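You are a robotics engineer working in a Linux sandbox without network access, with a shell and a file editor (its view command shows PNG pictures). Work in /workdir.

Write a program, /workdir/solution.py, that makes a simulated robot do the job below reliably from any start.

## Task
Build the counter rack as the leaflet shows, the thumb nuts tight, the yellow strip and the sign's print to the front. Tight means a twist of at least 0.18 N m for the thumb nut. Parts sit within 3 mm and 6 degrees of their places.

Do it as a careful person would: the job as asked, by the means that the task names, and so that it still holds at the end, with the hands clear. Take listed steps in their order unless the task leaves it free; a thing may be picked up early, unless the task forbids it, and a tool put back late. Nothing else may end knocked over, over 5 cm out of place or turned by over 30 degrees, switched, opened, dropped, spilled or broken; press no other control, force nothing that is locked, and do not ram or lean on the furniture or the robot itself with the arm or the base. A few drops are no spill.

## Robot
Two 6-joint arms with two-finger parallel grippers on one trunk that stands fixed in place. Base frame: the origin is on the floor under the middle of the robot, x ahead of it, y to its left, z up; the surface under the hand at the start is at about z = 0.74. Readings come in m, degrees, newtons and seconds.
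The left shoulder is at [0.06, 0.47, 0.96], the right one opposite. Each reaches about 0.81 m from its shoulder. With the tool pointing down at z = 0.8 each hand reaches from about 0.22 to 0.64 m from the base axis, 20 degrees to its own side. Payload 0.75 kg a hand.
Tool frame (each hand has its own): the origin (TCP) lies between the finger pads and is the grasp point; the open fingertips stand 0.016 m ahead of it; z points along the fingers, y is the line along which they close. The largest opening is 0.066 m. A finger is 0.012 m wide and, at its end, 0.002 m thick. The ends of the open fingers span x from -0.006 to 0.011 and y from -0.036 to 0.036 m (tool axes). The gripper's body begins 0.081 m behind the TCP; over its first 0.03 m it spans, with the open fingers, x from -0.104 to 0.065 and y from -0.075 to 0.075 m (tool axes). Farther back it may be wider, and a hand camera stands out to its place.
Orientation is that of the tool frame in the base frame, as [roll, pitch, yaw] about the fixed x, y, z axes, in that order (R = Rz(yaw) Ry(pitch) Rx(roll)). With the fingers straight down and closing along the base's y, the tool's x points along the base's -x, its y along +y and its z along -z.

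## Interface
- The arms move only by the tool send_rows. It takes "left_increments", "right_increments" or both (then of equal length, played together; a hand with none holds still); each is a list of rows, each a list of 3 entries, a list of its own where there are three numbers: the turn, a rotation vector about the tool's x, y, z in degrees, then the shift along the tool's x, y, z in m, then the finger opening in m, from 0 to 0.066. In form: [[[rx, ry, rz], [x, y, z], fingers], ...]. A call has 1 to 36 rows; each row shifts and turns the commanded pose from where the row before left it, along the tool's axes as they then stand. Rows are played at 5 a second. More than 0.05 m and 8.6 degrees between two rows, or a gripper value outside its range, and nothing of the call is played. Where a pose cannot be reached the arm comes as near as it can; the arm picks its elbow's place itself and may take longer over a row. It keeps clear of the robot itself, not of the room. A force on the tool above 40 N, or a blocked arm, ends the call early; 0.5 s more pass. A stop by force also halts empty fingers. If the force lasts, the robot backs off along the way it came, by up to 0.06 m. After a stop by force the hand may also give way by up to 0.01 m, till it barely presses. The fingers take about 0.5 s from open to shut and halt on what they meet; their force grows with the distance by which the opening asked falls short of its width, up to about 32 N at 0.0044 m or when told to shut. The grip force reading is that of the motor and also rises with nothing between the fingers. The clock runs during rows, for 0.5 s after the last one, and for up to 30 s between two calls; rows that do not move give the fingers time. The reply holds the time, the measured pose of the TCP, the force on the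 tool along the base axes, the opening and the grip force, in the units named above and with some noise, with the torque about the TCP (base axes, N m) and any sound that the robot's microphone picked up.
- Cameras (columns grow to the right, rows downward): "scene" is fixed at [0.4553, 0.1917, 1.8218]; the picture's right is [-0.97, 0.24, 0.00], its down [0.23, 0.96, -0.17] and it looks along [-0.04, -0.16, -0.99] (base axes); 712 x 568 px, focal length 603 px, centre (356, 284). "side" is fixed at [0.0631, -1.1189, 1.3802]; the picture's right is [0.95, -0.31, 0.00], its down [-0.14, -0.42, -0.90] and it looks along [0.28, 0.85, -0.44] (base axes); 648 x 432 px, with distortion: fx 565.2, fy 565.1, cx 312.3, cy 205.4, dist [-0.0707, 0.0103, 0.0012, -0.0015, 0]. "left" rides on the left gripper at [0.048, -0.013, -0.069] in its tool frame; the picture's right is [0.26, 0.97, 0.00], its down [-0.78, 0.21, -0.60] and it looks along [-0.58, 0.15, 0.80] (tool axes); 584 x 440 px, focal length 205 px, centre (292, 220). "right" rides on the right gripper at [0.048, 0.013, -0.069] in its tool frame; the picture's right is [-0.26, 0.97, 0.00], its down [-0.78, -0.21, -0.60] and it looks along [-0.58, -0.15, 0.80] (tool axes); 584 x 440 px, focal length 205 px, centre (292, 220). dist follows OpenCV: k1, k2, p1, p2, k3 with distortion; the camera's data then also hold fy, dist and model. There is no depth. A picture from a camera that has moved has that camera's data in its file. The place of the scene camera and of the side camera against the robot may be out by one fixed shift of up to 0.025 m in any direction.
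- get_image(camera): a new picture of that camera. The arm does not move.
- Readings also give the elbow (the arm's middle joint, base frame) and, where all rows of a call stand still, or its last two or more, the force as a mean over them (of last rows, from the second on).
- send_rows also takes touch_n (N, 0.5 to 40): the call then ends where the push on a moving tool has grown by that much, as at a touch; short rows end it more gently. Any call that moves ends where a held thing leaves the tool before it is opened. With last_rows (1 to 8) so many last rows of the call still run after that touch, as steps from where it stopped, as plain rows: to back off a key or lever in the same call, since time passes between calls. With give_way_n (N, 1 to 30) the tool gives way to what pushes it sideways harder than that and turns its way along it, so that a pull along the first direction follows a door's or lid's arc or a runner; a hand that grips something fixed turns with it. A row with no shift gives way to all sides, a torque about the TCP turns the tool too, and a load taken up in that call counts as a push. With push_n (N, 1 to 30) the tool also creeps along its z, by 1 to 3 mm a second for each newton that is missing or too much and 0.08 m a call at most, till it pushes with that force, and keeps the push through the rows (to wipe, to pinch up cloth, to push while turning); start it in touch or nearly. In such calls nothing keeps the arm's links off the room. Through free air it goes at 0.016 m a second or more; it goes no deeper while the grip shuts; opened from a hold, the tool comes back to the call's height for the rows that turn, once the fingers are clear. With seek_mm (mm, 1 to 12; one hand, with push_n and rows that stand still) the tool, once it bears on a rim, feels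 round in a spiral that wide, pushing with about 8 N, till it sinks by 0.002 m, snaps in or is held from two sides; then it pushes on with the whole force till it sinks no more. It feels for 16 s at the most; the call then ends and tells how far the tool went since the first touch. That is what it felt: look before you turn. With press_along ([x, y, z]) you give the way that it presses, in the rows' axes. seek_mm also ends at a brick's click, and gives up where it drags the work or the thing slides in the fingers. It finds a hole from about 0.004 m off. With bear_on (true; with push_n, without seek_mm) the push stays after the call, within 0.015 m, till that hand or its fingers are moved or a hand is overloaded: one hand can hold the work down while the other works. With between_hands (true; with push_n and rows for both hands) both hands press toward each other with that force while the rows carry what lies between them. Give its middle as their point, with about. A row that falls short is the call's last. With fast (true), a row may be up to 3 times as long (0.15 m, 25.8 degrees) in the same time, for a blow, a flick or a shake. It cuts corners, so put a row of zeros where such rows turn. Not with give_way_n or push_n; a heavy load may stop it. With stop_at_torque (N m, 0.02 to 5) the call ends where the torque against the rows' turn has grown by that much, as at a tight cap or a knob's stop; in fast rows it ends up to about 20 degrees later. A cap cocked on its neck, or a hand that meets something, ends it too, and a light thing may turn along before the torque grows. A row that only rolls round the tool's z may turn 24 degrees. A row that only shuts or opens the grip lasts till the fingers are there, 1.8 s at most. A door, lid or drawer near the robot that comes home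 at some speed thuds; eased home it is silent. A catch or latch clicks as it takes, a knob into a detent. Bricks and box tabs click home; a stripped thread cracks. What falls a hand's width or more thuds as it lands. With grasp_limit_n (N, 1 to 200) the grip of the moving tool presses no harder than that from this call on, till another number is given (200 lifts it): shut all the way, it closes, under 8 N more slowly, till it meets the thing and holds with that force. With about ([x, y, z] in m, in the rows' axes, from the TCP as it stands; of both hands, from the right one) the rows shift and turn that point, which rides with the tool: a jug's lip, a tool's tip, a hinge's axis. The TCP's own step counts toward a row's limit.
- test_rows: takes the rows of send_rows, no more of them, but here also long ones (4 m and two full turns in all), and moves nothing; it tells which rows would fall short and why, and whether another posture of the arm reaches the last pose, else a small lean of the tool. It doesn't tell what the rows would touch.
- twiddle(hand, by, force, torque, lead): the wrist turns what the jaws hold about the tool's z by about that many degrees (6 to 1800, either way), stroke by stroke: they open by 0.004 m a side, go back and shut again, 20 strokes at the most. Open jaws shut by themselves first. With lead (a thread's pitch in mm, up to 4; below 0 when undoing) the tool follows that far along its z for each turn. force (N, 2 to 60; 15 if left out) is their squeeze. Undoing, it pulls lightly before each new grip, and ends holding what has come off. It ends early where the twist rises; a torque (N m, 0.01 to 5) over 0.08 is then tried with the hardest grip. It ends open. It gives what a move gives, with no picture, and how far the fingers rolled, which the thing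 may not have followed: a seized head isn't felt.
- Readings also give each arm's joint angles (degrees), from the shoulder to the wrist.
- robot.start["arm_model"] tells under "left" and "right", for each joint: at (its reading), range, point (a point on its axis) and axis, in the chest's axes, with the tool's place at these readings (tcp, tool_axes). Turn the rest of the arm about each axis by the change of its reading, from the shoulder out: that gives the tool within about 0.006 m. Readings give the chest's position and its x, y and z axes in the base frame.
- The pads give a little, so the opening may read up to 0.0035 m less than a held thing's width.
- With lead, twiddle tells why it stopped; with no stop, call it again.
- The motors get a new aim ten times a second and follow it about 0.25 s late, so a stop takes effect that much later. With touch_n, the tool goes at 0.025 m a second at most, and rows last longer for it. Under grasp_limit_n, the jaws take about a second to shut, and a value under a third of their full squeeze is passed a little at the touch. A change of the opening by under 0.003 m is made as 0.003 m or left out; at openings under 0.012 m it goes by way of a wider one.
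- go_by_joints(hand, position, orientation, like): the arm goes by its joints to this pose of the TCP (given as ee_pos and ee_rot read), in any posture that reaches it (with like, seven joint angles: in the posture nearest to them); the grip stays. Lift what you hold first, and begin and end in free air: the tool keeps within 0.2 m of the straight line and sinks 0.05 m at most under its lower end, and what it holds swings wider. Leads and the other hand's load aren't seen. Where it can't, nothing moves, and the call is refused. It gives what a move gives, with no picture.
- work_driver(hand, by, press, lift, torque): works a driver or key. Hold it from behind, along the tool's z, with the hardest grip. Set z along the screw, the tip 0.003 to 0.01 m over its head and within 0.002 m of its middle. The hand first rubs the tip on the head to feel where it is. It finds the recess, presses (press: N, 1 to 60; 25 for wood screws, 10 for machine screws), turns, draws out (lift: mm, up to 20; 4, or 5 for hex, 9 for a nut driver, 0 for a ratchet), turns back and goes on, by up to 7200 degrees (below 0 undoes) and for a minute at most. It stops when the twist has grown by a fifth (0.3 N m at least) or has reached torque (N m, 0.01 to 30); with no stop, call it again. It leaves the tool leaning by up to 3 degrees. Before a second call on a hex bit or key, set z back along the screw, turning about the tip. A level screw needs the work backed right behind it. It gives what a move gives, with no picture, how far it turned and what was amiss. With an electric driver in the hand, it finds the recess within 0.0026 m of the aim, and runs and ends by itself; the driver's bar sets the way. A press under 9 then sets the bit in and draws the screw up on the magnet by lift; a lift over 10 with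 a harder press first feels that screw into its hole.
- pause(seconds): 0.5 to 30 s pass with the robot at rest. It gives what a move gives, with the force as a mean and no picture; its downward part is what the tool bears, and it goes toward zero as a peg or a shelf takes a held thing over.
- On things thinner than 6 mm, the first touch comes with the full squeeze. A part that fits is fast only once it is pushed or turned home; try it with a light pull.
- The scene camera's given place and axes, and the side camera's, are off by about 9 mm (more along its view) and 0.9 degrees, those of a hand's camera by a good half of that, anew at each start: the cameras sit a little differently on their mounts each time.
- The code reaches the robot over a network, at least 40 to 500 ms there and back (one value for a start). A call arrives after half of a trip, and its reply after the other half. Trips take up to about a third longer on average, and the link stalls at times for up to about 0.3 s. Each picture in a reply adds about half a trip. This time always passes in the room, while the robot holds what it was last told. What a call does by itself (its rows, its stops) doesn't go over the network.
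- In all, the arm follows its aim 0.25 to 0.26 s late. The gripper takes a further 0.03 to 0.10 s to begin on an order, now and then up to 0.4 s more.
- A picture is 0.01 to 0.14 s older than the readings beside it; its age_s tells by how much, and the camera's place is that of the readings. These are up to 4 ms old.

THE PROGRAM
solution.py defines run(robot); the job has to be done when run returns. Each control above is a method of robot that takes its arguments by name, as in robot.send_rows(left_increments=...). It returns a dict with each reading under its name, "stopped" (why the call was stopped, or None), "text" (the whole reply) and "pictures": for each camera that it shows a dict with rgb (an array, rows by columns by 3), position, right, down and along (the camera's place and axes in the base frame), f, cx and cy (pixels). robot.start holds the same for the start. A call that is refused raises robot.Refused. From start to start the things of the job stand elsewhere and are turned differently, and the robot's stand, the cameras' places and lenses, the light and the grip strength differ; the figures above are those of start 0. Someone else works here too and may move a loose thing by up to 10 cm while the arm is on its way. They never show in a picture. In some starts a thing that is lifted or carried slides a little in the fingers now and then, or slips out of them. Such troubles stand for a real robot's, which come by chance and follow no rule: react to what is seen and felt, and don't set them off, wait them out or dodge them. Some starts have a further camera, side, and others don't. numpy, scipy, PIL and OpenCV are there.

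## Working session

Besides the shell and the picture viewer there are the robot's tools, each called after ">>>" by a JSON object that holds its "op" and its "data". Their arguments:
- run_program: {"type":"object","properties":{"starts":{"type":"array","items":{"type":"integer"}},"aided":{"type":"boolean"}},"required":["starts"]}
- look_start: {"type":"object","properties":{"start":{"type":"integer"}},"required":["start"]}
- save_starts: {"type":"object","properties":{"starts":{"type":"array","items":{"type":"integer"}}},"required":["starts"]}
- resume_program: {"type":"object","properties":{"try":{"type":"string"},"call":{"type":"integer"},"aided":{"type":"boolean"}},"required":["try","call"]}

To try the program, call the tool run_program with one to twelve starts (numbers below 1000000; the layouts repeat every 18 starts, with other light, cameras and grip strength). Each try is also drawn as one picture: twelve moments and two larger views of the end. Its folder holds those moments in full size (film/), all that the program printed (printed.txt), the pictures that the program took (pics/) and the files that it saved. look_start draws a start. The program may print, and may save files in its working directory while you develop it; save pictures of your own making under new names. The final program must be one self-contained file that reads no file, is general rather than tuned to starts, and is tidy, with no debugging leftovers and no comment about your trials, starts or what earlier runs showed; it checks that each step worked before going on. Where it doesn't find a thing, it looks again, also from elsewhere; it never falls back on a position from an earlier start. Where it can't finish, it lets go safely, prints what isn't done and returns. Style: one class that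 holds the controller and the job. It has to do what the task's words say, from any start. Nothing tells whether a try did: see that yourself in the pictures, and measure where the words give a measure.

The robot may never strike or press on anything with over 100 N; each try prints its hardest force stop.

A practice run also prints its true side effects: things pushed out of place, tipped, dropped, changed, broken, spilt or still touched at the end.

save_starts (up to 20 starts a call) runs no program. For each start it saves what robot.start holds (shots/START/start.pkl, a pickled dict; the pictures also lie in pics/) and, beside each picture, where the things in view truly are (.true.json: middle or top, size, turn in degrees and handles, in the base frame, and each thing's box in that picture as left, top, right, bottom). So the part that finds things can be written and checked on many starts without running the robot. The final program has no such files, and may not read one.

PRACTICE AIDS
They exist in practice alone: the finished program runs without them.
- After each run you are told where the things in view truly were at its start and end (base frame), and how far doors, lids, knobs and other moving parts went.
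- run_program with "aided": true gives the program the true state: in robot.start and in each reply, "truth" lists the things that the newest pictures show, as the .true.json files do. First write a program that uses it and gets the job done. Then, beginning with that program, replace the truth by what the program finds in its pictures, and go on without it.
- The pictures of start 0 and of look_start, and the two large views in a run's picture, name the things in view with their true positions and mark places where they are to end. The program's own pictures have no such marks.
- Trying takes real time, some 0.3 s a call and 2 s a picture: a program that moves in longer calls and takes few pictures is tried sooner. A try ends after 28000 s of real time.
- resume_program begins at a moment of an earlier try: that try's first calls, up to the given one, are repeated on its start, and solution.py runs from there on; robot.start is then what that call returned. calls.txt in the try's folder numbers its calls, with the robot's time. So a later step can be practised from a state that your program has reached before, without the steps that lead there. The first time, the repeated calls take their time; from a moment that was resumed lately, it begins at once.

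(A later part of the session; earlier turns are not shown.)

```bash
cd /workdir/src; wc -l p*.py hook.py; cat p8_job.py
```

```text
    45 p0_head.py
   127 p1_geom.py
   263 p2_vision.py
   283 p3_parts.py
   187 p3b_survey.py
    67 p4_styles.py
   397 p5_control.py
   181 p6_survey.py
   286 p7_hands.py
   403 p8_job.py
     4 p9_tail.py
   139 hook.py
  2382 total

    # ---------------------------------------------------------------- placing the base

    def socket_grips(self, hand, places):
        """The best grips on each socket of the base, with the tool's poses as far as it can follow the places."""
        for socket in SOCKETS:
            options = []
            for yaw, lean in grid(np.arange(0, 360, 30) * DEG, np.array([0, 12, -12, 24, -24, 36, -36, 48, -48]) * DEG):
                grip = gripping((*socket, SOCKET_GRIP), yaw, lean)
                tools = list(takewhile(lambda tool: reachable(hand, shift(z=0.025) @ tool, REACH - 0.005),
                                       (place @ grip for place in places)))
                if len(tools) > 1 and self.clearances(hand, tools[:1], SOCKET_OPENING, [OTHER[hand]]) > 3 * MM:
                    gaps = self.clearances(hand, tools, SOCKET_OPENING, [self.base, OTHER[hand]])
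                    rolls = np.abs(np.diff([backward(hand, tool)[5] for tool in tools[:1] + tools]))
                    count = int(np.cumprod((gaps > 0.006) & (rolls < 1)).sum())
                    merit = 30 * min(gaps[:max(count, 1)].min(), 0.02) - abs(lean) - stretch(hand, tools[0])
                    options.append(SimpleNamespace(socket=socket, grip=grip, tools=tools[:count], merit=merit))
            yield from sorted(options, key=lambda option: -len(option.tools) - 4 * option.merit)[:8]

    def choose_sockets(self, places):
        """How many of the places the base can be taken through, and by which grips: with both hands, else with one."""
        grips, best = {hand: list(self.socket_grips(hand, places)) for hand in HANDS}, (1, 0, {})
        for left, right in product(*grips.values()):
            if left.socket[0] != right.socket[0] and min(len(left.tools), len(right.tools)) >= best[0]:
                apart = [a[1, 3] > b[1, 3] + 0.05 and distances(
                    np.vstack([apply(a, BODY_POINTS), forearm_points("left", a)]), arm_solids("right", b)).min() > 0.02
                    for a, b in zip(left.tools, right.tools)]
                merit = left.merit + right.merit + 0.3 * (left.socket[1] != right.socket[1])
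                best = max(best, (int(np.cumprod(apart).sum()), merit, {"left": left, "right": right}),
                           key=lambda option: option[:2])
        if best[0] < 2:
            best = max([best] + [(min(len(grip.tools), 8), grip.merit, {hand: grip})
                                 for hand in HANDS for grip in grips[hand]], key=lambda option: option[:2])
        return best[0], best[2]

    def slide_base(self, route):
        """Takes the base by its sockets as far along a route as one grip allows; tells whether it could.

        Two hands lift it a little, so that its feet don't catch on the table's edge.
        """
        places = [level(self.base.place, TABLE)] + [lying_at(state) for state in route]
        count, grips = self.choose_sockets(places)
        if count < 2:
            return False
        paths, lift = {}, shift(z=0.014 if len(grips) > 1 else 0)
        for k, (hand, choice) in enumerate(grips.items()):
            self.travel(hand, self.raised(hand, choice.tools[0], choice.tools[0][2, 3] + 0.06), SOCKET_OPENING,
                        other_stays=k > 0)
            if not self.sight([self.base], self.look(hand), 7, 3).seen:
                raise RuntimeError("the base isn't where it was")
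            self.close_in(hand, self.base, pose((self.base.place @ choice.grip)[:3, 3], choice.tools[0][:3, :3]))
        self.send({hand: self.rows_still(hand, 2, 0) for hand in grips})
        if min(map(self.opening, grips)) < SOCKET_RADIUS:
            raise RuntimeError("the fingers don't hold the base")
        for hand, choice in grips.items():
            self.relax(hand)
            error = lift @ pose((self.tool(hand) - choice.tools[0])[:3, 3])
            paths[hand] = [self.arms[hand].goal] + [backward(hand, error @ tool) for tool in choice.tools[:count]]
        self.follow(paths, 0.05, rest=2)
        self.follow({hand: self.straight(hand, inverse(lift) @ self.planned(hand)) for hand in grips}, 0.02, rest=2)
        self.shift_parts(self.with_load(self.base), places[count - 1] @ inverse(self.base.place))
        for hand in grips:
            self.relax(hand)
        self.send({hand: self.rows_still(hand, 2, SOCKET_OPENING) for hand in grips})
        for hand in reversed(grips):
            self.rise(hand, 0.05)
            self.park(hand, other_stays=True)
        return True

    def place_base(self):
        """Slides and turns the base until it faces the robot with all its studs in reach."""
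        for _ in range(6):
            self.examine(self.base)
            route = base_route(self.base.place, without(self.parts, self.with_load(self.base)), self.table_edge)
            if not route or not self.slide_base(route):
                break
            self.survey()
        self.examine(self.base)
        if abs(wrap(heading(self.base.place[:3, 0]) - FACING)) > 20 * DEG:
            raise RuntimeError("the base doesn't come to face the front")
        for hand, socket in zip(STUD_HANDS, SOCKETS):
            self.stud_seat(hand, self.base.place @ shift(*socket, SEAT + POST_SHOULDER))

    # ---------------------------------------------------------------- fitting the parts

    def holder(self, kind):
        return next((hand for hand, arm in self.arms.items() if arm.held and arm.held.kind == kind), None)

    def mount(self, part, rack, local):
        """Takes a part to its seat on the rack, lets go of it and checks that it stands there."""
        style, hand = STYLES[part.kind], self.holder(part.kind)
        if hand is None:
            self.examine(part.carrier or part)
            if part is self.sign:
                self.examine(part)
            choice = self.choose_grip(HANDS, part, [rack[0].place @ local], style.entry + 0.012)
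            if choice is None:
                raise RuntimeError("there is no grip for the %s" % part.kind)
            self.pick(part, choice)
            hand = choice.hand
        arm = self.arms[hand]
        seat = self.stance(hand, rack[0].place @ local @ style.spins, inverse(arm.hold), style.opening,
                           style.entry + 0.006, [part])[1]
        if seat is None:
            self.put_back(hand)
            raise RuntimeError("the %s can't be brought to its place as it is held" % part.kind)
        local = inverse(rack[0].place) @ seat
        self.insert(hand, rack, local)
        self.let_go(hand)
        part.carrier = self.base
        self.check_seated(hand, part, rack, local)

    def check_seated(self, hand, part, rack, local):
        """Checks that a part which this hand has let go stands on its seat, and not where the hand left it."""
        if self.watched is None:
            self.watcher, self.watched = hand, self.find(rack, self.look(hand), 2, 0.5)
        view, seat = self.watch(rack), rack[0].place @ local
        seated, left = (locate(target(view, part.outline, guess, spread(guess, guess, 1, (2, 2, 0.5)),
                                      self.others(view.hand, [part]))) for guess in (seat, part.place))
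        found = left if left.merit > 1.15 * seated.merit else seated
        if found.share < 0.35:
            self.forget(part)
            raise RuntimeError("the %s isn't seen in its place" % part.kind)
        part.place = found.place
        _, above, tilt = self.miss(part, seat)
        if above > 5 * MM or tilt > (8 if part is self.sign else 5) * DEG:
            raise RuntimeError("the %s doesn't stand straight in its place" % part.kind)
        part.place, part.fitted = seat, True

    def loose(self, kind):
        """The parts of a kind that aren't fitted yet: first one that is held, then from left to right."""
        return sorted((part for part in self.of_kind(kind) if not part.fitted),
                      key=lambda part: (all(arm.held is not part for arm in self.arms.values()),
                                        part.carrier is not self.base, -part.place[1, 3]))

    def fit_guard(self):
        self.mount(self.guard, [self.base], shift(0, PEGS[0][1], SEAT))

    def fit_post(self, socket):
        self.mount(self.loose("post")[0], [self.base], shift(*socket, SEAT))

    def fit_pan(self):
        posts = self.of_kind("post")
        studs = np.array([apply(inverse(self.base.place) @ post.place, (0, 0, POST_TOP)) for post in posts])
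        self.mount(self.pan, [self.base] + posts, shift(*studs[:, :2].mean(0), SEAT + POST_SHOULDER))

    def fit_sign(self):
        self.mount(self.sign, [self.pan] + self.of_kind("nut"), shift(0, SLOT_Y, PAN_FLOOR))

    # ---------------------------------------------------------------- the thumb nuts

    def stud_seat(self, hand, hole):
        """The pose of a nut that has just slipped onto the stud in a hole, tilted as little as the hand's reach demands."""
        foot = hole[:3, 3] + (POST_TOP - POST_SHOULDER - STYLES["nut"].entry) * UP
        for tilt in range(0, 10):
            seat = pointing(hand, foot, 0, tilt * DEG) @ turn(0, np.pi)
            if reachable(hand, shift(z=0.012) @ seat @ turn(2, np.pi) @ NUT_GRIP, REACH - 0.003):
                return seat
        raise RuntimeError("a stud is out of reach")

    def handy(self, hands, nut, place, rack=(), lean=0):
        """Whether one of these hands can take a nut at this place at this lean, even with the rack built."""
        style, gone, limit = STYLES["nut"], [nut] + self.loose("post") * (lean == 0), 1.3 if lean == 0 else 2.4
        self.reserved = list(rack)
        found = any(self.stance(hand, flat_side_up(place) @ ROUND, nut_grip(side * lean), style.opening, 0.045, gone,
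                                limit)[1] is not None for hand in hands for side in {1, -1 if lean else 1})
        self.reserved = []
        return found

    def free_spots(self, nut):
        """Spots in the fitted pan and on the table with room for a nut and the fingers round it."""
        spots = self.table_spots[distances(self.table_spots, footprints(without(self.parts, [nut])), 1) > 0.045]
        if self.pan.fitted:
            inside = apply(self.pan.place, grid((-0.04, -0.02, 0, 0.02, 0.04), (-0.05, -0.02), [PAN_FLOOR]))
            nuts = solids_of(without(self.of_kind("nut"), [nut]))
            spots = np.vstack([inside[distances(inside, nuts, 1) > 0.035], spots])
        return spots

    def move_nut(self, hands, nut, rack=()):
        """Stands a nut where it is handy for one of these hands, or else takes it a step towards that."""
        spots = [spot for spot in self.free_spots(nut) if distances(spot[None], rack)[0] > 0.03]
        for takers, attitude, lean in ((hands, 0, 0), (HANDS, 0, 0), (HANDS, 90, 45), (HANDS, 180, 135)):
            seats = [place for spot in spots for place in resting_poses(spot, NUT_RADIUS, NUT_HEIGHT)
                     if abs(tilt_of(place) - attitude * DEG) < DEG and self.handy(takers, nut, place, rack, lean)]
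            choice = self.choose_grip(HANDS, nut, seats, 0.012)
            if choice:
                self.pick(nut, choice)
                return self.set_down(choice.hand, choice.seat)
        raise RuntimeError("there is no grip for a nut")

    def sort_nuts(self):
        """Stands up the nuts that have fallen over, and takes those away that the rack would overshadow."""
        route = base_route(self.base.place, without(self.parts, [self.base] + self.of_kind("nut")), self.table_edge)
        rack = moved(lying_at(route[-1]) if route else self.base.place,
                     [box((0, 0, 0.08), (HALF_LENGTH + 0.01, HALF_DEPTH + 0.01, 0.08))])
        if self.holder("nut"):
            self.put_back(self.holder("nut"))
        if len(self.of_kind("nut")) < 4:
            raise RuntimeError("a nut isn't found")
        for nut in self.of_kind("nut"):
            for _ in range(5):
                self.examine_nut(nut)
                if tilt_of(nut.place) < 8 * DEG and self.handy(HANDS, nut, nut.place, rack):
                    break
                self.move_nut(HANDS, nut, rack)

    def fetch_nut(self, hand, seat):
        """Gets a nut into a hand from above, first any that lies in the pan; rights it or hands it on if need be."""
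        holder = self.holder("nut")
        if holder == hand and tilt_of(self.arms[hand].hold @ NUT_GRIP) < 8 * DEG:
            return None
        if holder:
            self.put_back(holder)
        if not self.loose("nut"):
            raise RuntimeError("no nut is found")
        nut = min(self.loose("nut"), key=lambda part: (part.place[2, 3] < self.pan.place[2, 3],
                                                       norm(part.place[:3, 3] - SHOULDER[hand])))
        for _ in range(5):
            self.examine_nut(nut)
            choice = self.choose_grip([hand], nut, [seat], 0.01, [(0, NUT_GRIP)])
            if choice and tilt_of(nut.place) < 8 * DEG:
                return self.pick(nut, choice)
            self.move_nut([hand], nut)
        raise RuntimeError("the nut doesn't come to stand upright")

    def regrip(self, hand, nut):
        """Lets go of the nut on its stud, rolls the wrist back, grips again and presses down lightly."""
        arm = self.arms[hand]
        arm.goal, arm.way = self.joints(hand), np.zeros(6)
        rows = self.rows_along({hand: [self.aim_for(hand, arm.goal)]})[hand] + self.rows_still(hand, 1)
        rows += self.rows_still(hand, 1, STYLES["nut"].opening)
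        self.send({hand: rows + self.rows_roll(hand, -STROKE / 2 - arm.goal[5], 23.5 * DEG) + self.rows_still(hand, 1)})
        tool = forward(hand, np.r_[backward(hand, nut.place @ NUT_GRIP)[:5], -STROKE / 2])
        self.settle(hand, tool, PINCH * UP, 1.8 * MM, 1.5 * DEG)
        rows = self.rows_still(hand, 2, 0) + self.rows_along({hand: [self.pressing_aim(hand, -4 * UP)]})[hand]
        self.send({hand: rows + self.rows_still(hand, 1)})
        self.check_grip(hand, nut)

    def twist(self, hand):
        return self.reading[hand + "_wrist_torque"] @ -self.tool(hand)[:3, 2]

    def draw_tight(self, hand):
        """Turns the gripped nut on in small steps; tells whether the twist has reached its due.

        Fingers that begin to slide show as a twist that rises no more, which will do if it is high enough.
        """
        twists = [0.0]
        for step in range(26):
            angle = (5 if twists[-1] > TIGHT else 8) * DEG
            self.send({hand: self.rows_roll(hand, angle, 4.1 * DEG) + self.rows_still(hand, 1)})
            twists.append(self.twist(hand))
            if np.mean(twists[-2:]) > TIGHT + 0.08 or (step > 8 and np.mean(twists[-6:]) > TIGHT):
                return True
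            if step > 8 and max(twists[-3:]) < TIGHT / 2:
                break
        return False

    def tighten(self, hand, nut):
        """Runs the nut down its stud stroke by stroke and tightens it."""
        floor = self.pan.place[2, 3] + PAN_FLOOR
        for _ in range(15):
            self.regrip(hand, nut)
            free = self.send({hand: self.rows_roll(hand, STROKE, 12 * DEG)}, stop_at_torque=0.1)
            nut.place = shift(z=-min(PITCH * STROKE / (2 * np.pi), nut.place[2, 3] - floor)) @ nut.place
            if not free:
                self.regrip(hand, nut)
                if self.draw_tight(hand):
                    return
        self.forget(nut)
        raise RuntimeError("the nut turns without drawing tight")

    def look_past(self, hand, top):
        """A view of a stud's top from above, with the held nut drawn back as far as that takes."""
        arm = self.arms[hand]
        for back in np.arange(0, 0.04, 0.003):
            tool = top @ inverse(arm.hold) @ shift(-back)
            tool = self.raised(hand, tool, tool[2, 3] + 0.058)
            if not hidden(top[None, :3, 3], apply(tool, LENS), moved(tool @ arm.hold, NUT_SOLIDS), 0.007)[0]:
                break
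        self.travel(hand, tool)
        return self.look(hand)

    def dip(self, hand, top, depths):
        """Lowers the held nut onto a stud's top and beyond; gives the pose at which it comes to rest."""
        arm = self.arms[hand]
        over = shift(z=0.005) @ top @ inverse(arm.hold)
        self.move(hand, over, 0.05)
        self.settle(hand, over, arm.hold[:3, 3], across=0.5 * MM)
        self.lower(hand, 0.005 + np.array(depths), 0.003)
        return self.tool(hand) @ arm.hold

    def sight_stud(self, view, socket, height=None):
        """Where the top of the stud in a hole of the pan is; its height may be known from touching it."""
        if not self.sight([self.pan], view, 3, 1).seen:
            raise RuntimeError("the top pan isn't where it was")
        x, y, z = apply(self.pan.place, (*socket, POST_TOP - POST_SHOULDER))
        return find_stud(view, np.array([x, y, height or z]))

    def slip_on(self, hand, socket, top):
        """Slips the held nut over a stud; gives where the stud's top is.

        A first touch with the nut's rim tells the level at which the nut would only lie on the stud.
        """
        arm, view = self.arms[hand], self.look_past(hand, top)
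        self.check_hold(hand, view)
        top = pose(self.sight_stud(view, socket), top[:3, :3])
        rim = 0.007 * arm.hold[1, :3]
        height = apply(self.dip(hand, top @ pose(rim), (0.005, 0.009)), -rim)[2]
        if abs(height - top[2, 3]) > 0.005:
            raise RuntimeError("the nut doesn't meet the stud")
        for aside in 0.65 * np.array(SEARCH):
            self.move(hand, shift(z=0.008) @ self.tool(hand), 0.05)
            view, depth = self.look_past(hand, top), arm.hold[2, 3]
            self.check_hold(hand, view)
            arm.hold[2, 3], top[:3, 3] = depth, self.sight_stud(view, socket, height)
            if 2.2 * MM < height - self.dip(hand, shift(*aside) @ top, [0.007])[2, 3] < 6 * MM:
                return top
        raise RuntimeError("the nut doesn't slip onto the stud")

    def start_nut(self, hand, socket, seat):
        """Puts a nut on a stud and leaves the open fingers round it."""
        arm, entry = self.arms[hand], shift(z=STYLES["nut"].entry)
        self.fetch_nut(hand, seat)
        nut = arm.held
        seat = self.stance(hand, seat @ ROUND, inverse(arm.hold), STYLES["nut"].opening, 0.008, [nut])[1]
        if seat is None:
            self.put_back(hand)
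            raise RuntimeError("the nut can't be brought to its stud as it is held")
        self.make_room(hand, seat[:3, 3])
        seat = inverse(entry) @ self.slip_on(hand, socket, entry @ seat)
        # The fingers open while they still press, as an arm that relaxes may lift the nut off the stud.
        arm.held, nut.place, nut.carrier = None, shift(*(NUT_HEAD * (UP - seat[:3, 2]))) @ seat, self.base
        self.set_grip(hand, STYLES["nut"].opening)
        self.move(hand, nut.place @ NUT_GRIP, 0.03)
        view = self.look(hand)
        if not any(self.find([nut], view, 1.5, 0, guess).seen for guess in (level(seat), seat)):
            self.forget(nut)
            raise RuntimeError("the nut doesn't stay on the stud")
        return nut

    def fit_nut(self, hand, socket):
        """Puts a nut on a stud, unless one sits there from before, and screws it down."""
        seat = self.stud_seat(hand, self.pan.place @ shift(*socket))
        nut = next((part for part in self.loose("nut") if part is not self.arms[hand].held
                    and norm((part.place - seat)[:2, 3]) < 0.008 and part.place[2, 3] > self.pan.place[2, 3]), None)
        if nut is None:
            nut = self.start_nut(hand, socket, seat)
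        else:
            seat = self.stance(hand, seat @ ROUND, NUT_GRIP, STYLES["nut"].opening, 0.008, [nut])[1]
            if seat is None:
                raise RuntimeError("the nut can't be turned on its stud")
            nut.place = pose(nut.place[:3, 3], seat[:3, :3])
            self.reach_for(hand, nut, NUT_GRIP)
            nut.carrier = self.base
        self.tighten(hand, nut)
        self.relax(hand)
        self.set_grip(hand, STYLES["nut"].opening)
        self.rise(hand, 0.05)
        nut.place, nut.fitted = self.pan.place @ shift(*socket, PAN_FLOOR), True

    # ---------------------------------------------------------------- the job

    def recover(self):
        """Draws both hands up from whatever they are at, and looks at the table anew."""
        for hand, arm in self.arms.items():
            self.relax(hand)
            if arm.held is None and arm.grip == 0:
                self.set_grip(hand, min(OPEN, self.opening(hand) + 0.02))
            if self.tool(hand)[2, 3] < 1:
                self.rise(hand, 0.05)
        if self.scene_fix is not None:
            self.survey()

    def attempt(self, name, step):
        """Does a step, with a fresh look at the table after each fault; tells whether it worked."""
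        for tries in range(5):
            try:
                if tries:
                    self.recover()
                step()
                return True
            except (RuntimeError, self.robot.Refused) as fault:
                print("%s: %s" % (name, fault))
        return False

    def steps(self):
        return ([("finding the parts", self.get_bearings), ("sorting the nuts", self.sort_nuts),
                 ("the base", self.place_base), ("the guard", self.fit_guard)]
                + [("post %d" % (k + 1), partial(self.fit_post, socket)) for k, socket in enumerate(SOCKETS)]
                + [("the top pan", self.fit_pan)]
                + [("nut %d" % (k + 1), partial(self.fit_nut, *stud)) for k, stud in enumerate(zip(STUD_HANDS, SOCKETS))]
                + [("the sign", self.fit_sign)])

    def withdraw(self):
        for hand, arm in self.arms.items():
            if arm.held:
                self.put_back(hand)
            self.park(hand)

    def build(self):
        undone = list(dropwhile(lambda step: self.attempt(*step), self.steps()))
        self.attempt("clearing the hands", self.withdraw)
        print("Not done: " + ", ".join(name for name, _ in undone) if undone else "The rack is built.")
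```

```bash
cd /workdir/src; cat p7_hands.py
```

```text
    # ---------------------------------------------------------------- handling

    def stance(self, hand, places, grip, opening, rise, ignore, limit=np.inf):
        """Of the places that a part may have, the best one for this grip, with its cost.

        The hand has to be clear of other things there and able to rise, with a margin unless it holds the part.
        """
        tools, best, margin = places @ grip, (limit, None), 0 if self.arms[hand].held else 3 * MM
        leans = np.arccos(np.clip(-tools[:, 2, 2], -1, 1)) / (30 * DEG) + 4 * np.abs(tools[:, 2, 1])
        for index in np.argsort(leans, kind="stable"):
            if leans[index] >= min(best[0], 2.4):
                break
            q = backward(hand, tools[index])
            lifted = [shift(z=z) @ tools[index] for z in (0, rise / 2, rise)]
            cost = leans[index] + 0.3 * (q[5] / np.pi) ** 2 + 0.3 * q[3] ** 2 + stretch(hand, lifted[-1])
            if cost < best[0] and all(reachable(hand, tool, REACH + 3 * MM - margin) for tool in lifted):
                lifted += [self.raised(hand, tools[index], tools[index][2, 3] + z) for z in (0.06, 0.12)]
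                gaps = self.clearances(hand, lifted, opening, [OTHER[hand], *ignore], loaded=False)
                cost += 30 * np.maximum(0, 0.015 - gaps).sum()
                if gaps.min() > margin - MM and cost < best[0]:
                    best = cost, places[index]
        return best if best[1] is not None else (np.inf, None)

    def choose_grip(self, hands, part, seats, rise, grips=None):
        """The hand and the grip that suit both the part's place and one of the seats, or None."""
        style, best = STYLES[part.kind], SimpleNamespace(cost=np.inf, hand=None)
        takes = (flat_side_up(part.place) if style.spins is ROUND else part.place) @ style.takes
        if not seats:
            return None
        puts = np.concatenate([seat @ style.spins for seat in seats])
        options = [(cost, np.arccos(np.clip(-(takes @ grip)[:, 2, 2].min(), -1, 1)) / (30 * DEG),
                    np.arccos(np.clip(-(puts @ grip)[:, 2, 2].min(), -1, 1)) / (30 * DEG), grip)
                   for cost, grip in grips or style.grips]
        for cost, least_take, least_put, grip in sorted(options, key=lambda option: sum(option[:3])):
            for hand in hands:
                if cost + least_take + least_put >= best.cost or max(least_take, least_put) > 2.4:
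                    break
                taking, take = self.stance(hand, takes, grip, style.opening, style.lift, [part],
                                           best.cost - cost - least_put)
                if take is not None:
                    putting, put = self.stance(hand, puts, grip, style.opening, rise, [part], best.cost - cost - taking)
                    if put is not None:
                        best = SimpleNamespace(cost=cost + taking + putting, hand=hand, grip=grip, seat=put,
                                               take=inverse(part.place) @ take)
        return best if best.hand else None

    def close_in(self, hand, part, tool):
        """Settles just above a grip and comes straight down to it, if a flat thing is seen to lie there still."""
        over = shift(z=0.022 if part.kind in FLAT else 0.012) @ tool
        self.move(hand, over)
        self.settle(hand, over, across=MM)
        if part.kind in FLAT:
            found = self.find([part], self.look(hand), 40, 1, least=0.4)
            if not found.seen or norm((found.place - part.place)[:2, 3]) > 0.035:
                self.forget(part)
                raise RuntimeError("the %s has been moved" % part.kind)
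        self.move(hand, tool, 0.04)

    def reach_for(self, hand, part, grip):
        """Brings the open fingers round a part, after a look at it from just above."""
        style, tool = STYLES[part.kind], part.place @ grip
        self.make_room(hand, tool[:3, 3])
        self.travel(hand, self.raised(hand, tool, tool[2, 3] + style.hover), style.opening)
        self.pinpoint(part, self.look(hand))
        self.close_in(hand, part, part.place @ grip)

    def pinpoint(self, part, view):
        """Measures a part that is about to be gripped. The guard's shiny wire is measured along with its stand."""
        doubt, swivel, least = 3.5, 0 if STYLES[part.kind].spins is ROUND and part.place[2, 2] > 0.9 else 2, 0.45
        if part is self.guard and part.carrier and self.sight(self.with_load(part.carrier), view, doubt, swivel).seen:
            doubt, swivel, least = 0.4, 0.4, 0.3
        found = self.find([part], view, doubt, swivel, sway=2.5 * (part is self.guard), least=least)
        if not found.seen:
            self.forget(part)
            raise RuntimeError("the %s isn't where it was" % part.kind)
        part.place = found.place

    def check_grip(self, hand, part):
        if not 0.2 < self.opening(hand) / STYLES[part.kind].width < 1 + 0.005 / STYLES[part.kind].width:
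            self.arms[hand].held = None
            self.forget(part)
            raise RuntimeError("the fingers don't hold the %s" % part.kind)

    def pick(self, part, choice):
        """Takes a part with the chosen grip, lifts it and checks how it sits in the fingers."""
        hand, arm = choice.hand, self.arms[choice.hand]
        self.reach_for(hand, part, choice.take @ choice.grip)
        pinch = choice.grip @ pose(PINCH)
        offset = to_twist(inverse(self.tool(hand) @ pose(PINCH)) @ part.place @ choice.take @ pinch)
        self.set_grip(hand, 0)
        self.check_grip(hand, part)
        # The pads centre the part and turn it into their plane; only the guard's wire may stay rolled.
        offset *= ALONG_PADS + np.eye(6)[3] * (part is self.guard)
        arm.hold = arm.grasp = pose(PINCH) @ from_twist(offset) @ inverse(pinch)
        home = part.place @ choice.take if STYLES[part.kind].spins is ROUND else part.place
        part.home = part.carrier, inverse(part.carrier.place) @ home if part.carrier else home
        arm.held, part.carrier = part, None
        self.rise(hand, STYLES[part.kind].lift, 0.05)
        self.check_grip(hand, part)
        self.check_hold(hand, self.look(hand))

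    def forget(self, part):
        """Notes that a part, and what it stood on, have to be looked for."""
        part.examined = (part.carrier or part).examined = False
        if part.kind == "nut":
            self.parts = without(self.parts, [part])

    def lose_part(self, hand):
        part, self.arms[hand].held = self.arms[hand].held, None
        if part is not None:
            self.forget(part)

    def fit_held(self, view, guess, basis, second, rack_doubt):
        """Fits the held part to its hand's view, and to the watcher's if there is one."""
        part = self.arms[view.hand].held
        targets = [target(view, part.outline, guess, np.pad(basis, ((0, 0), (0, 12 if second else 0))),
                          self.others(view.hand, [part]))]
        if second:
            depth = np.r_[0.01 * apply(inverse(guess), second.camera[:3, 3]), 0, 0, 0][:, None]
            slack = combined(adjoint(guess, self.watched.place) @ self.watched.doubt, depth,
                             spread(guess, guess, 0.3, 0.2))
            targets.append(target(second, part.outline, guess, np.hstack([basis, rack_doubt, slack]),
                                  self.others(second.hand, [part])))
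        found = locate(*targets)
        found.grasp = inverse(view.tool) @ guess @ from_twist(basis @ (found.state[:6] * ALONG_PADS))
        return found

    def check_hold(self, hand, view, second=None, rack_doubt=None):
        """Measures how the held part sits in the fingers, in the hand's own view and perhaps the watcher's too.

        It is taken to be where it was gripped unless it has plainly slid along the pads. As far as the second
        view shows the rack to stand elsewhere, within its doubt, that goes into the hold as well.
        """
        arm, part, fits = self.arms[hand], self.arms[hand].held, []
        for slide, looseness in SLIDES:
            guess = view.tool @ pose(-slide * view.tool[2, :3] * ALONG_PADS[:3]) @ arm.grasp
            play = spread(guess, view.tool @ pose(PINCH), *STYLES[part.kind].play)
            fits.append(self.fit_held(view, guess, play * looseness, second, rack_doubt))
            if fits[0].share > 0.85:
                break
        found, best = fits[0], max(fits, key=lambda option: option.merit)
        if best.merit > 1.25 * found.merit and best.share > 0.5:
            found, arm.grasp = best, best.grasp
        if found.count >= 15 and found.share >= 0.35:
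            arm.hold = inverse(view.tool) @ found.place
            if second:
                arm.hold = arm.hold @ from_twist(rack_doubt @ found.state[6:12])
        part.place = self.tool(hand) @ arm.hold

    def above_seat(self, hand, seat, height):
        """The tool's pose that has the held part this far above where it enters its seat."""
        arm = self.arms[hand]
        return shift(z=STYLES[arm.held.kind].entry + height) @ seat @ inverse(arm.hold)

    def watching_pose(self, hand, rack, seat):
        """A pose of the other hand from which its camera sees the held part go onto its seat, or None."""
        part = self.arms[hand].held
        entry, feet = STYLES[part.kind].entry, STYLES[part.kind].feet
        marks = np.vstack([apply(seat, feet + (entry + z) * UP) for z in (0.004, 0.4 * part.points[:, 2].max())])
        around = apply(rack[0].place, [(*socket, PLATE) for socket in SOCKETS] if part is self.pan else PLATE * UP)
        self.reserved = [solid for z in (-entry, 0.04) for solid in arm_solids(hand, self.above_seat(hand, seat, z))]
        try:
            return self.vantage(OTHER[hand], marks, 0.27 if part is self.pan else 0.2, 0, 40, [part, hand], 0, around)
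        except RuntimeError:
            return None
        finally:
            self.reserved = []

    def bring_over(self, hand, rack, seat):
        """Carries the held part over its seat, with the other hand posted to watch if there is a place for it.

        The watcher goes first and measures the bare rack, unless it would then stand in the way.
        """
        self.watcher, self.watched, lookout = OTHER[hand], None, self.watching_pose(hand, rack, seat)
        low = self.above_seat(hand, seat, 0.01)
        high = self.raised(hand, low, low[2, 3] + (0.04 if self.arms[hand].held is self.sign else 0.02))
        if lookout is None:
            return self.travel(hand, high)
        self.reserved = arm_solids(self.watcher, lookout)
        in_the_way = self.best_route(hand, high, self.opening(hand), [self.watcher])[0] > 0.005
        self.reserved = []
        if in_the_way:
            self.travel(hand, high)
        self.travel(self.watcher, lookout, OPEN, other_stays=in_the_way)
        self.watched = self.find(rack, self.look(self.watcher, (5, 1.2)), 4, 1.5)
        if self.watched.gone:
            raise RuntimeError("the rack isn't where it was")
        if not self.watched.seen:
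            self.watched = None
        if not in_the_way:
            self.travel(hand, high, other_stays=True)

    def watch(self, rack):
        """A view from the watching hand, with its camera set where it truly is against the rack."""
        view = self.look(self.watcher, (0.3, 0.1))
        reference = self.find(rack, view, 1, 0.3, self.watched.place)
        if reference.seen:
            self.watched = reference
        view.camera, view.bare = inverse(reference.change) @ view.camera, reference.gone
        return view

    def measure(self, hand, rack):
        """Updates where the rack is and how the held part sits in the fingers, from one or both cameras."""
        arm, view = self.arms[hand], self.look(hand)
        found = self.sight(rack, view, self.rack_doubt, self.rack_doubt / 4)
        self.rack_doubt = min(np.hypot(0.8, norm(found.doubt[:2]).max() / MM), 4)
        second = None if self.watched is None else self.watch(rack)
        if not found.seen and (second is None or second.bare):
            raise RuntimeError("the rack isn't where it was")
        held = view.tool @ arm.grasp
        doubt = combined(adjoint(held, found.place) @ found.doubt, spread(held, held, (1, 0.5, 1), 0.2))
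        self.check_hold(hand, view, second, doubt)

    def miss(self, part, seat):
        """How far a part's feet are beside and above their places, and how far it is tilted."""
        feet, local = STYLES[part.kind].feet, inverse(seat) @ part.place
        offsets = apply(local, feet) - feet
        return norm(offsets[:, :2]).max(), offsets[:, 2].max(), tilt_of(local)

    def lower(self, hand, depths, slack):
        """Lowers the tool to one depth after another, till a step leaves it behind by more than the slack."""
        start, top, behind = self.planned(hand), self.tool(hand)[2, 3], 0
        for depth in depths:
            self.move(hand, shift(z=top - depth - start[2, 3]) @ start, 0.03, rest=2)
            before, behind = behind, self.tool(hand)[2, 3] - top + depth
            if behind > max(before + 0.0024, slack):
                break

    def insert(self, hand, rack, local):
        """Lowers the held part onto its seat, which is given in the frame of the rack's first part.

        If the part stays up on a rim, it is lifted and tried a little to one side.
        """
        arm, part = self.arms[hand], self.arms[hand].held
        style, self.rack_doubt = STYLES[part.kind], 4
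        self.bring_over(hand, rack, rack[0].place @ local)
        for aside in SLOT_SEARCH if part is self.sign else SEARCH:
            seat = shift(*aside) @ local
            self.measure(hand, rack)
            for _ in range(4):
                over = self.above_seat(hand, rack[0].place @ seat, 0.005)
                self.move(hand, over, 0.05)
                self.settle(hand, over, arm.hold[:3, 3], angle=0.5 * DEG)
                self.measure(hand, rack)
                beside, _, tilt = self.miss(part, rack[0].place @ seat)
                if beside < 1.1 * MM and tilt < 1.5 * DEG:
                    break
            start = self.planned(hand)
            self.lower(hand, (0.008, 0.012, 0.016, style.entry + 0.007), 0.0045)
            self.measure(hand, rack)
            beside, above, tilt = self.miss(part, rack[0].place @ local)
            if above < style.entry / 2 and beside < style.width / 2 + 3 * MM and tilt < 4.5 * DEG:
                return
            self.move(hand, self.raised(hand, start, start[2, 3] + 0.008), 0.05)
        raise RuntimeError("the %s doesn't go into its place" % part.kind)

    def let_go(self, hand):
        arm = self.arms[hand]
        self.relax(hand)
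        part, arm.held = arm.held, None
        part.place = self.tool(hand) @ arm.hold
        self.set_grip(hand, STYLES[part.kind].opening)
        self.rise(hand, 0.05)

    def set_down(self, hand, seat):
        """Puts the held part down on a flat spot."""
        arm, part = self.arms[hand], self.arms[hand].held
        tool = seat @ inverse(arm.hold)
        self.make_room(hand, seat[:3, 3])
        self.travel(hand, self.raised(hand, tool, tool[2, 3] + 0.03))
        self.check_hold(hand, self.look(hand))
        self.move(hand, shift(z=0.012) @ seat @ inverse(arm.hold))
        self.move(hand, shift(z=-0.005) @ seat @ inverse(arm.hold), 0.03, rest=2)
        self.let_go(hand)
        part.place, part.examined = seat, False

    def put_back(self, hand):
        """Returns the held part to where it was taken from."""
        part = self.arms[hand].held
        carrier, local = part.home
        if carrier is None:
            return self.set_down(hand, local)
        self.insert(hand, [carrier], local)
        self.let_go(hand)
        part.place, part.carrier = carrier.place @ local, carrier
```

```bash
cd /workdir/src; cat p4_styles.py; sed -n 1,200p p5_control.py
```

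```text
def nut_grip(lean):
    """The grip on a nut's head or, coming from its open end, on its neck; the lean is in degrees."""
    return gripping((0, 0, 0.024 if abs(lean) < 110 else 0.006), 0, lean * DEG)


def tipped(angles, height):
    """Turns about the x axis at a height."""
    return np.array([shift(z=height) @ turn(0, angle * DEG) @ shift(z=-height) for angle in angles])


# How each part is handled: its grips with their costs; the turns that leave it the same, and those that it
# may be taken in; the fingers' opening; the height from which it is viewed and to which it is lifted; its
# play in the fingers (mm, degrees); its feet, and how high they are above their seats when they enter.
AS_IT_IS = np.eye(4)[None]
ROUND = np.array([turn(2, angle * DEG) for angle in range(0, 360, 15)])
NUT_GRIP = gripping((PINCH[0], 0, NUT_HEAD))
SEARCH = [(0, 0)] * 2 + [(1.8 * MM * np.cos(k * DEG), 1.8 * MM * np.sin(k * DEG)) for k in (0, 180, 60, 240, 120, 300)]
SLOT_SEARCH = [(0, y * MM) for y in (0, 1.5, -1.5, 3, -3, 4.5, -4.5)]
ALONG_PADS = np.array([1, 0, 1, 0, 1, 0])
SLIDES = [(0, 1)] + [(drop * MM, np.array([3, 1, 3, 2, 3, 1])) for drop in (-6, 0, 6, 12, 18)]
SOCKET_GRIP, SOCKET_OPENING, LEDGE = 0.029, 0.044, SLOT_Y - SLOT_HALF[1]
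STYLES = {
    "guard": SimpleNamespace(
        grips=[(0, gripping((0, 0, GUARD_BAR), yaw, lean * DEG, roll * DEG) @ shift(z=0.004))
               for yaw in (0, np.pi) for lean in (0, -10, 10) for roll in (0, -6, 6, -12, 12)],
        spins=AS_IT_IS, takes=AS_IT_IS, width=2 * WIRE, opening=0.024, hover=0.07, lift=0.04, play=((2, 0.5, 1), (0.8, 1, 0.8)),
        feet=np.array([(x, 0, 0) for x, _ in PEGS]), entry=PEG_TOP - SEAT),
    "post": SimpleNamespace(
        grips=[(0, gripping((0, 0, 0.102 - max(0, lean - 38) * MM), 0, lean * DEG)) for lean in range(0, 70, 5)],
        spins=ROUND, takes=ROUND, width=2 * POST_RADIUS, opening=0.038, hover=0.06, lift=0.03, play=((1, 0.4, 1), (1, 1.5, 0.5)),
        feet=np.zeros((1, 3)), entry=SOCKET_TOP - SEAT),
    "pan": SimpleNamespace(
        grips=[(0, gripping((0, (LEDGE + HALF_DEPTH) / 2, 0.0135), yaw, lean * DEG))
               for yaw in (0, np.pi) for lean in (0, -8, 8, -16, 16, -24, 24, -32, 32, -40, 40)],
        spins=AS_IT_IS, takes=tipped((0, 5, -5, 10), 0), width=HALF_DEPTH - LEDGE, opening=0.034, hover=0.08, lift=0.05,
        play=((2, 1, 2), (5, 2, 1.5)), feet=np.array([(x, y, 0) for x, y in SOCKETS]),
        entry=POST_TOP - POST_SHOULDER),
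    "nut": SimpleNamespace(
        grips=[(0.2 * (lean < 0), nut_grip(lean)) for lean in range(-175, 181, 5)],
        spins=ROUND, takes=ROUND, width=2 * NUT_RADIUS, opening=0.042, hover=0.05, lift=0.014, play=((1.5, 0.5, 1), (1.5, 2, 0.5)),
        feet=np.zeros((1, 3)), entry=0.004),
    "sign": SimpleNamespace(
        grips=[(10 * abs(x), gripping((x, 0, 0.06), yaw, lean * DEG))
               for x in (0, -0.03, 0.03) for yaw in (0, np.pi) for lean in (0, -12, 12, -24, 24, -34, 34)],
        spins=AS_IT_IS, takes=tipped((0, -4, 4, -8, 8, -11, 11), 0.01), width=SIGN_THICKNESS, opening=0.034, hover=0.06, lift=0.035,
        play=((2, 0.5, 1.5), (0.7, 1.5, 0.6)), feet=np.array([(-SIGN_HALF, 0, 0), (SIGN_HALF, 0, 0)]),
        entry=SLOT_TOP - PAN_FLOOR),
}
STYLES["pan"].takes = shift(y=HALF_DEPTH) @ STYLES["pan"].takes @ shift(y=-HALF_DEPTH)


def tilt_of(place):
    return angle_between(place[:3, 2], UP)


def flat_side_up(place):
    """The same round part, spun so that its y axis is level."""
    return place @ turn(2, heading(place[2, :2])) if tilt_of(place) > 10 * DEG else place


def resting_poses(spot, radius, height):
    """The ways in which a round part may rest at a spot: upright, on its head, or on its side."""
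    lying = [pose(spot + radius * UP) @ turn(2, yaw * DEG) @ turn(1, -np.pi / 2) @ shift(z=-height / 2)
             for yaw in range(0, 360, 30)]
    return [pose(spot), pose(spot + height * UP) @ turn(0, np.pi)] + lying

class RackBuilder:
    """Controls both arms, measures with the cameras and does the job."""

    def __init__(self, robot):
        self.robot = robot
        self.reading = robot.start
        self.arms = {}
        for hand in HANDS:
            self.arms[hand] = SimpleNamespace(grip=OPEN, offset=np.zeros(6), rated_mount=None, mount=None,
                                              held=None, hold=None, grasp=None)
            self.lose_aim(hand)
        self.scene_fix = self.table_edge = self.table_top = self.table_spots = None
        self.watcher = self.watched = self.rack_doubt = None
        self.reserved, self.not_nuts = [], []
        self.base, self.pan, self.leaflet, post_board, sign_board = self.parts = [
            make_part(kind, np.eye(4)) for kind in ("base", "pan", "leaflet", "post board", "sign board")]
        self.guard = make_part("guard", shift(0, STAND_Y, BOARD), sign_board)
        self.sign = make_part("sign", shift(0, HOLDER_Y, BOARD), sign_board)
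        self.parts += [self.guard, self.sign] + [make_part("post", shift(x, y, BOARD), post_board) for x, y in CUPS]

    # ---------------------------------------------------------------- readings

    def read_pose(self, hand):
        rotation = Rotation.from_euler("xyz", self.reading[hand + "_ee_rot"], degrees=True)
        return pose(self.reading[hand + "_ee_pos"], rotation.as_matrix())

    def read_joints(self, hand):
        return backward(hand, self.read_pose(hand))

    def joints(self, hand):
        return self.read_joints(hand) + self.arms[hand].offset

    def tool(self, hand):
        return forward(hand, self.joints(hand))

    def opening(self, hand):
        return self.reading[hand + "_opening"]

    # ---------------------------------------------------------------- moving

    def rows_to(self, hand, aim, pieces):
        """Rows that take the commanded pose to these joint aims, rounded as the robot rounds them."""
        arm, rows = self.arms[hand], []
        for left in range(pieces, 0, -1):
            step = to_twist(inverse(arm.command) @ forward(hand, aim)) / left
            turning, shifting = np.round(step[3:] / DEG, 2), np.round(step[:3], 4)
            rows.append([turning.tolist(), shifting.tolist(), arm.grip])
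            arm.command = arm.command @ from_twist(np.r_[shifting, turning * DEG])
        arm.aim = np.array(aim)
        return rows

    def rows_along(self, aims):
        """Rows that take one or both arms through lists of joint aims."""
        rows = {hand: [] for hand in aims}
        for targets in zip(*aims.values()):
            steps = np.array([to_twist(inverse(self.arms[hand].command) @ forward(hand, aim))
                              for hand, aim in zip(aims, targets)])
            pieces = 1 + int(max(norm(steps[:, :3]).max() / 0.049, norm(steps[:, 3:]).max() / (8.4 * DEG)))
            for hand, aim in zip(aims, targets):
                rows[hand] += self.rows_to(hand, aim, pieces)
        return rows

    def rows_still(self, hand, count, opening=None):
        """Rows that leave the arm at rest and may open or shut the fingers."""
        arm = self.arms[hand]
        arm.grip = arm.grip if opening is None else opening
        return [[[0, 0, 0], [0, 0, 0], arm.grip]] * count

    def rows_roll(self, hand, angle, step):
        """Rows that only roll the tool, in steps of at most this size."""
        arm, count = self.arms[hand], 1 + int(abs(angle) / step)
        degrees = round(float(angle / count / DEG), 2)
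        rolled = np.eye(6)[5] * count * degrees * DEG
        arm.command, arm.aim, arm.goal = arm.command @ turn(2, rolled[5]), arm.aim + rolled, arm.goal + rolled
        return [[[0, 0, degrees], [0, 0, 0], arm.grip]] * count

    def send(self, rows, **options):
        """Plays each hand's rows and tells whether they got to their end; a stop not asked for is a fault."""
        for first in range(0, max(map(len, rows.values())), 36):
            chunk, played = {hand + "_increments": part[first:first + 36] for hand, part in rows.items()}, False
            try:
                self.reading = self.robot.send_rows(**chunk, **options)
                stop = self.reading["stopped"] or ""
                played = not stop and not any("out of reach" in key for key in self.reading)
            finally:
                for hand in () if played else rows:
                    self.lose_aim(hand)
            if "left the tool" in stop:
                for hand in rows:
                    if hand + " hand" in stop or len(rows) == 1:
                        self.lose_part(hand)
            if stop and not ("stop_at_torque" in options and "torque" in stop):
                raise RuntimeError(stop)
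            if not played:
                return False
        return True

    def play(self, aims, rest=0):
        return self.send({hand: rows + self.rows_still(hand, rest) for hand, rows in self.rows_along(aims).items()})

    def lose_aim(self, hand):
        """After a call that left the commanded pose unknown, takes it to be where the arm rests."""
        arm = self.arms[hand]
        arm.goal, arm.way, arm.bias, arm.aim_known = self.joints(hand), np.zeros(6), np.zeros(6), False
        arm.aim = self.aim_for(hand, arm.goal)
        arm.command = forward(hand, arm.aim)

    def regain_aim(self, hand):
        """Lets the robot's own planner take up the aim, which makes the commanded pose known again."""
        arm = self.arms[hand]
        angles = Rotation.from_matrix(arm.command[:3, :3]).as_euler("xyz", degrees=True)
        self.reading = self.robot.go_by_joints(hand=hand, position=arm.command[:3, 3].tolist(),
                                               orientation=angles.tolist())
        arm.aim_known = not self.reading["stopped"]

    def aim_for(self, hand, q):
        arm = self.arms[hand]
        return q - arm.offset + lag(q, arm.way) + arm.bias

    def aims_along(self, paths, speed):
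        """Aims for paths of true joint angles, easing in and out and leading each joint by its friction."""
        effort = 1e-9
        for hand, path in paths.items():
            tools = [forward(hand, q) for q in path]
            steps = np.array([to_twist(inverse(a) @ b) for a, b in zip(tools, tools[1:])])
            effort = np.maximum(effort, np.maximum(norm(steps[:, :3]) / (0.2 * speed), norm(steps[:, 3:]) / (8 * DEG)))
        done = np.r_[0, np.cumsum(effort)]
        count = int(done[-1]) + 3
        pace = np.minimum(1, np.minimum(np.arange(1, count + 1) / 2, np.arange(count, 0, -1) / 3))
        aims = {hand: [] for hand in paths}
        for hand, path in paths.items():
            arm = self.arms[hand]
            for mark in np.cumsum(pace) / pace.sum() * done[-1]:
                q = np.array([np.interp(mark, done, column) for column in np.transpose(path)])
                arm.way = np.clip(arm.way + (q - arm.goal) / (0.06 * DEG), -1, 1)
                arm.goal = q
                aims[hand].append(self.aim_for(hand, q))
        return aims

    def follow(self, paths, speed=0.2, rest=1):
        return self.play(self.aims_along(paths, speed), rest)

    def planned(self, hand):
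        """The pose that the tool was last sent to."""
        return forward(hand, self.arms[hand].goal)

    def straight(self, hand, goal):
        start = self.planned(hand)
        count = 2 + int(norm(to_twist(inverse(start) @ goal) * [1, 1, 1, 0.15, 0.15, 0.15]) / 0.01)
        return [backward(hand, blend(start, goal, share)) for share in np.linspace(0, 1, count)]

    def move(self, hand, goal, speed=0.08, rest=1):
        return self.follow({hand: self.straight(hand, goal)}, speed, rest)

    def rise(self, hand, height, speed=0.08):
        self.move(hand, self.raised(hand, self.planned(hand), self.planned(hand)[2, 3] + height), speed)

    def settle(self, hand, goal, point=PINCH, across=0.7 * MM, angle=0.8 * DEG):
        """Brings a point of the tool frame to where the goal has it.

        The joints stick, so small nudges don't work. The arm backs off upwards and comes again with
        every joint turning, which repeats well, and takes the last miss into account.
        """
        arm, q = self.arms[hand], backward(hand, goal)
        weights = 1 / np.array([across, across, 2 * MM, angle, angle, angle])
        rates = jacobian(hand, q, apply(goal, point)) * weights[:, None]
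        run = q - backward(hand, self.raised(hand, goal, goal[2, 3] + 0.008))
        limit = (3 if arm.held else 1.2) * DEG

        def miss(target):
            tool = self.tool(hand)
            return np.r_[apply(target, point) - apply(tool, point), to_twist(target @ inverse(tool))[3:]] * weights

        for attempt in range(6):
            error = miss(goal)
            if max(norm(error[:2]), abs(error[2]), norm(error[3:])) < 1 + 0.15 * attempt:
                if norm(q - arm.goal) > 1e-6:
                    arm.bias, arm.goal = arm.bias + arm.goal - q, q
                return True
            way = np.where(np.abs(run) > 0.1 * DEG, np.sign(run), np.where(arm.way < 0, -1, 1))
            step = np.linalg.solve(rates.T @ rates + np.eye(6) / DEG ** 2, rates.T @ miss(self.planned(hand)))
            arm.bias = np.clip(arm.bias + (0.9 if attempt < 2 else 0.6) * step * (arm.way == way), -limit, limit)
            start = q - way * np.maximum(np.abs(run), 0.45 * DEG)
            aims = [aim for leg in ([arm.goal, start], [start, q]) for aim in self.aims_along({hand: leg}, 0.03)[hand]]
            if not self.play({hand: aims}, rest=2):
                break
        return False

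    def pressing_aim(self, hand, force):
        """The aim that leads the joints by as much as makes the tool press with this force."""
        arm = self.arms[hand]
        lead = jacobian(hand, arm.goal, self.planned(hand)[:3, 3])[:3].T @ force / STIFFNESS
        return arm.goal - arm.offset + lag(arm.goal, np.clip(lead / (0.3 * DEG), -1, 1)) + arm.bias + lead

    def relax(self, hand):
        """Takes the aim back to where the arm stands, so that it presses no more."""
        arm = self.arms[hand]
        arm.goal, arm.way = self.joints(hand), np.zeros(6)
        self.play({hand: np.linspace(arm.aim, self.aim_for(hand, arm.goal), 4)[1:]})
```

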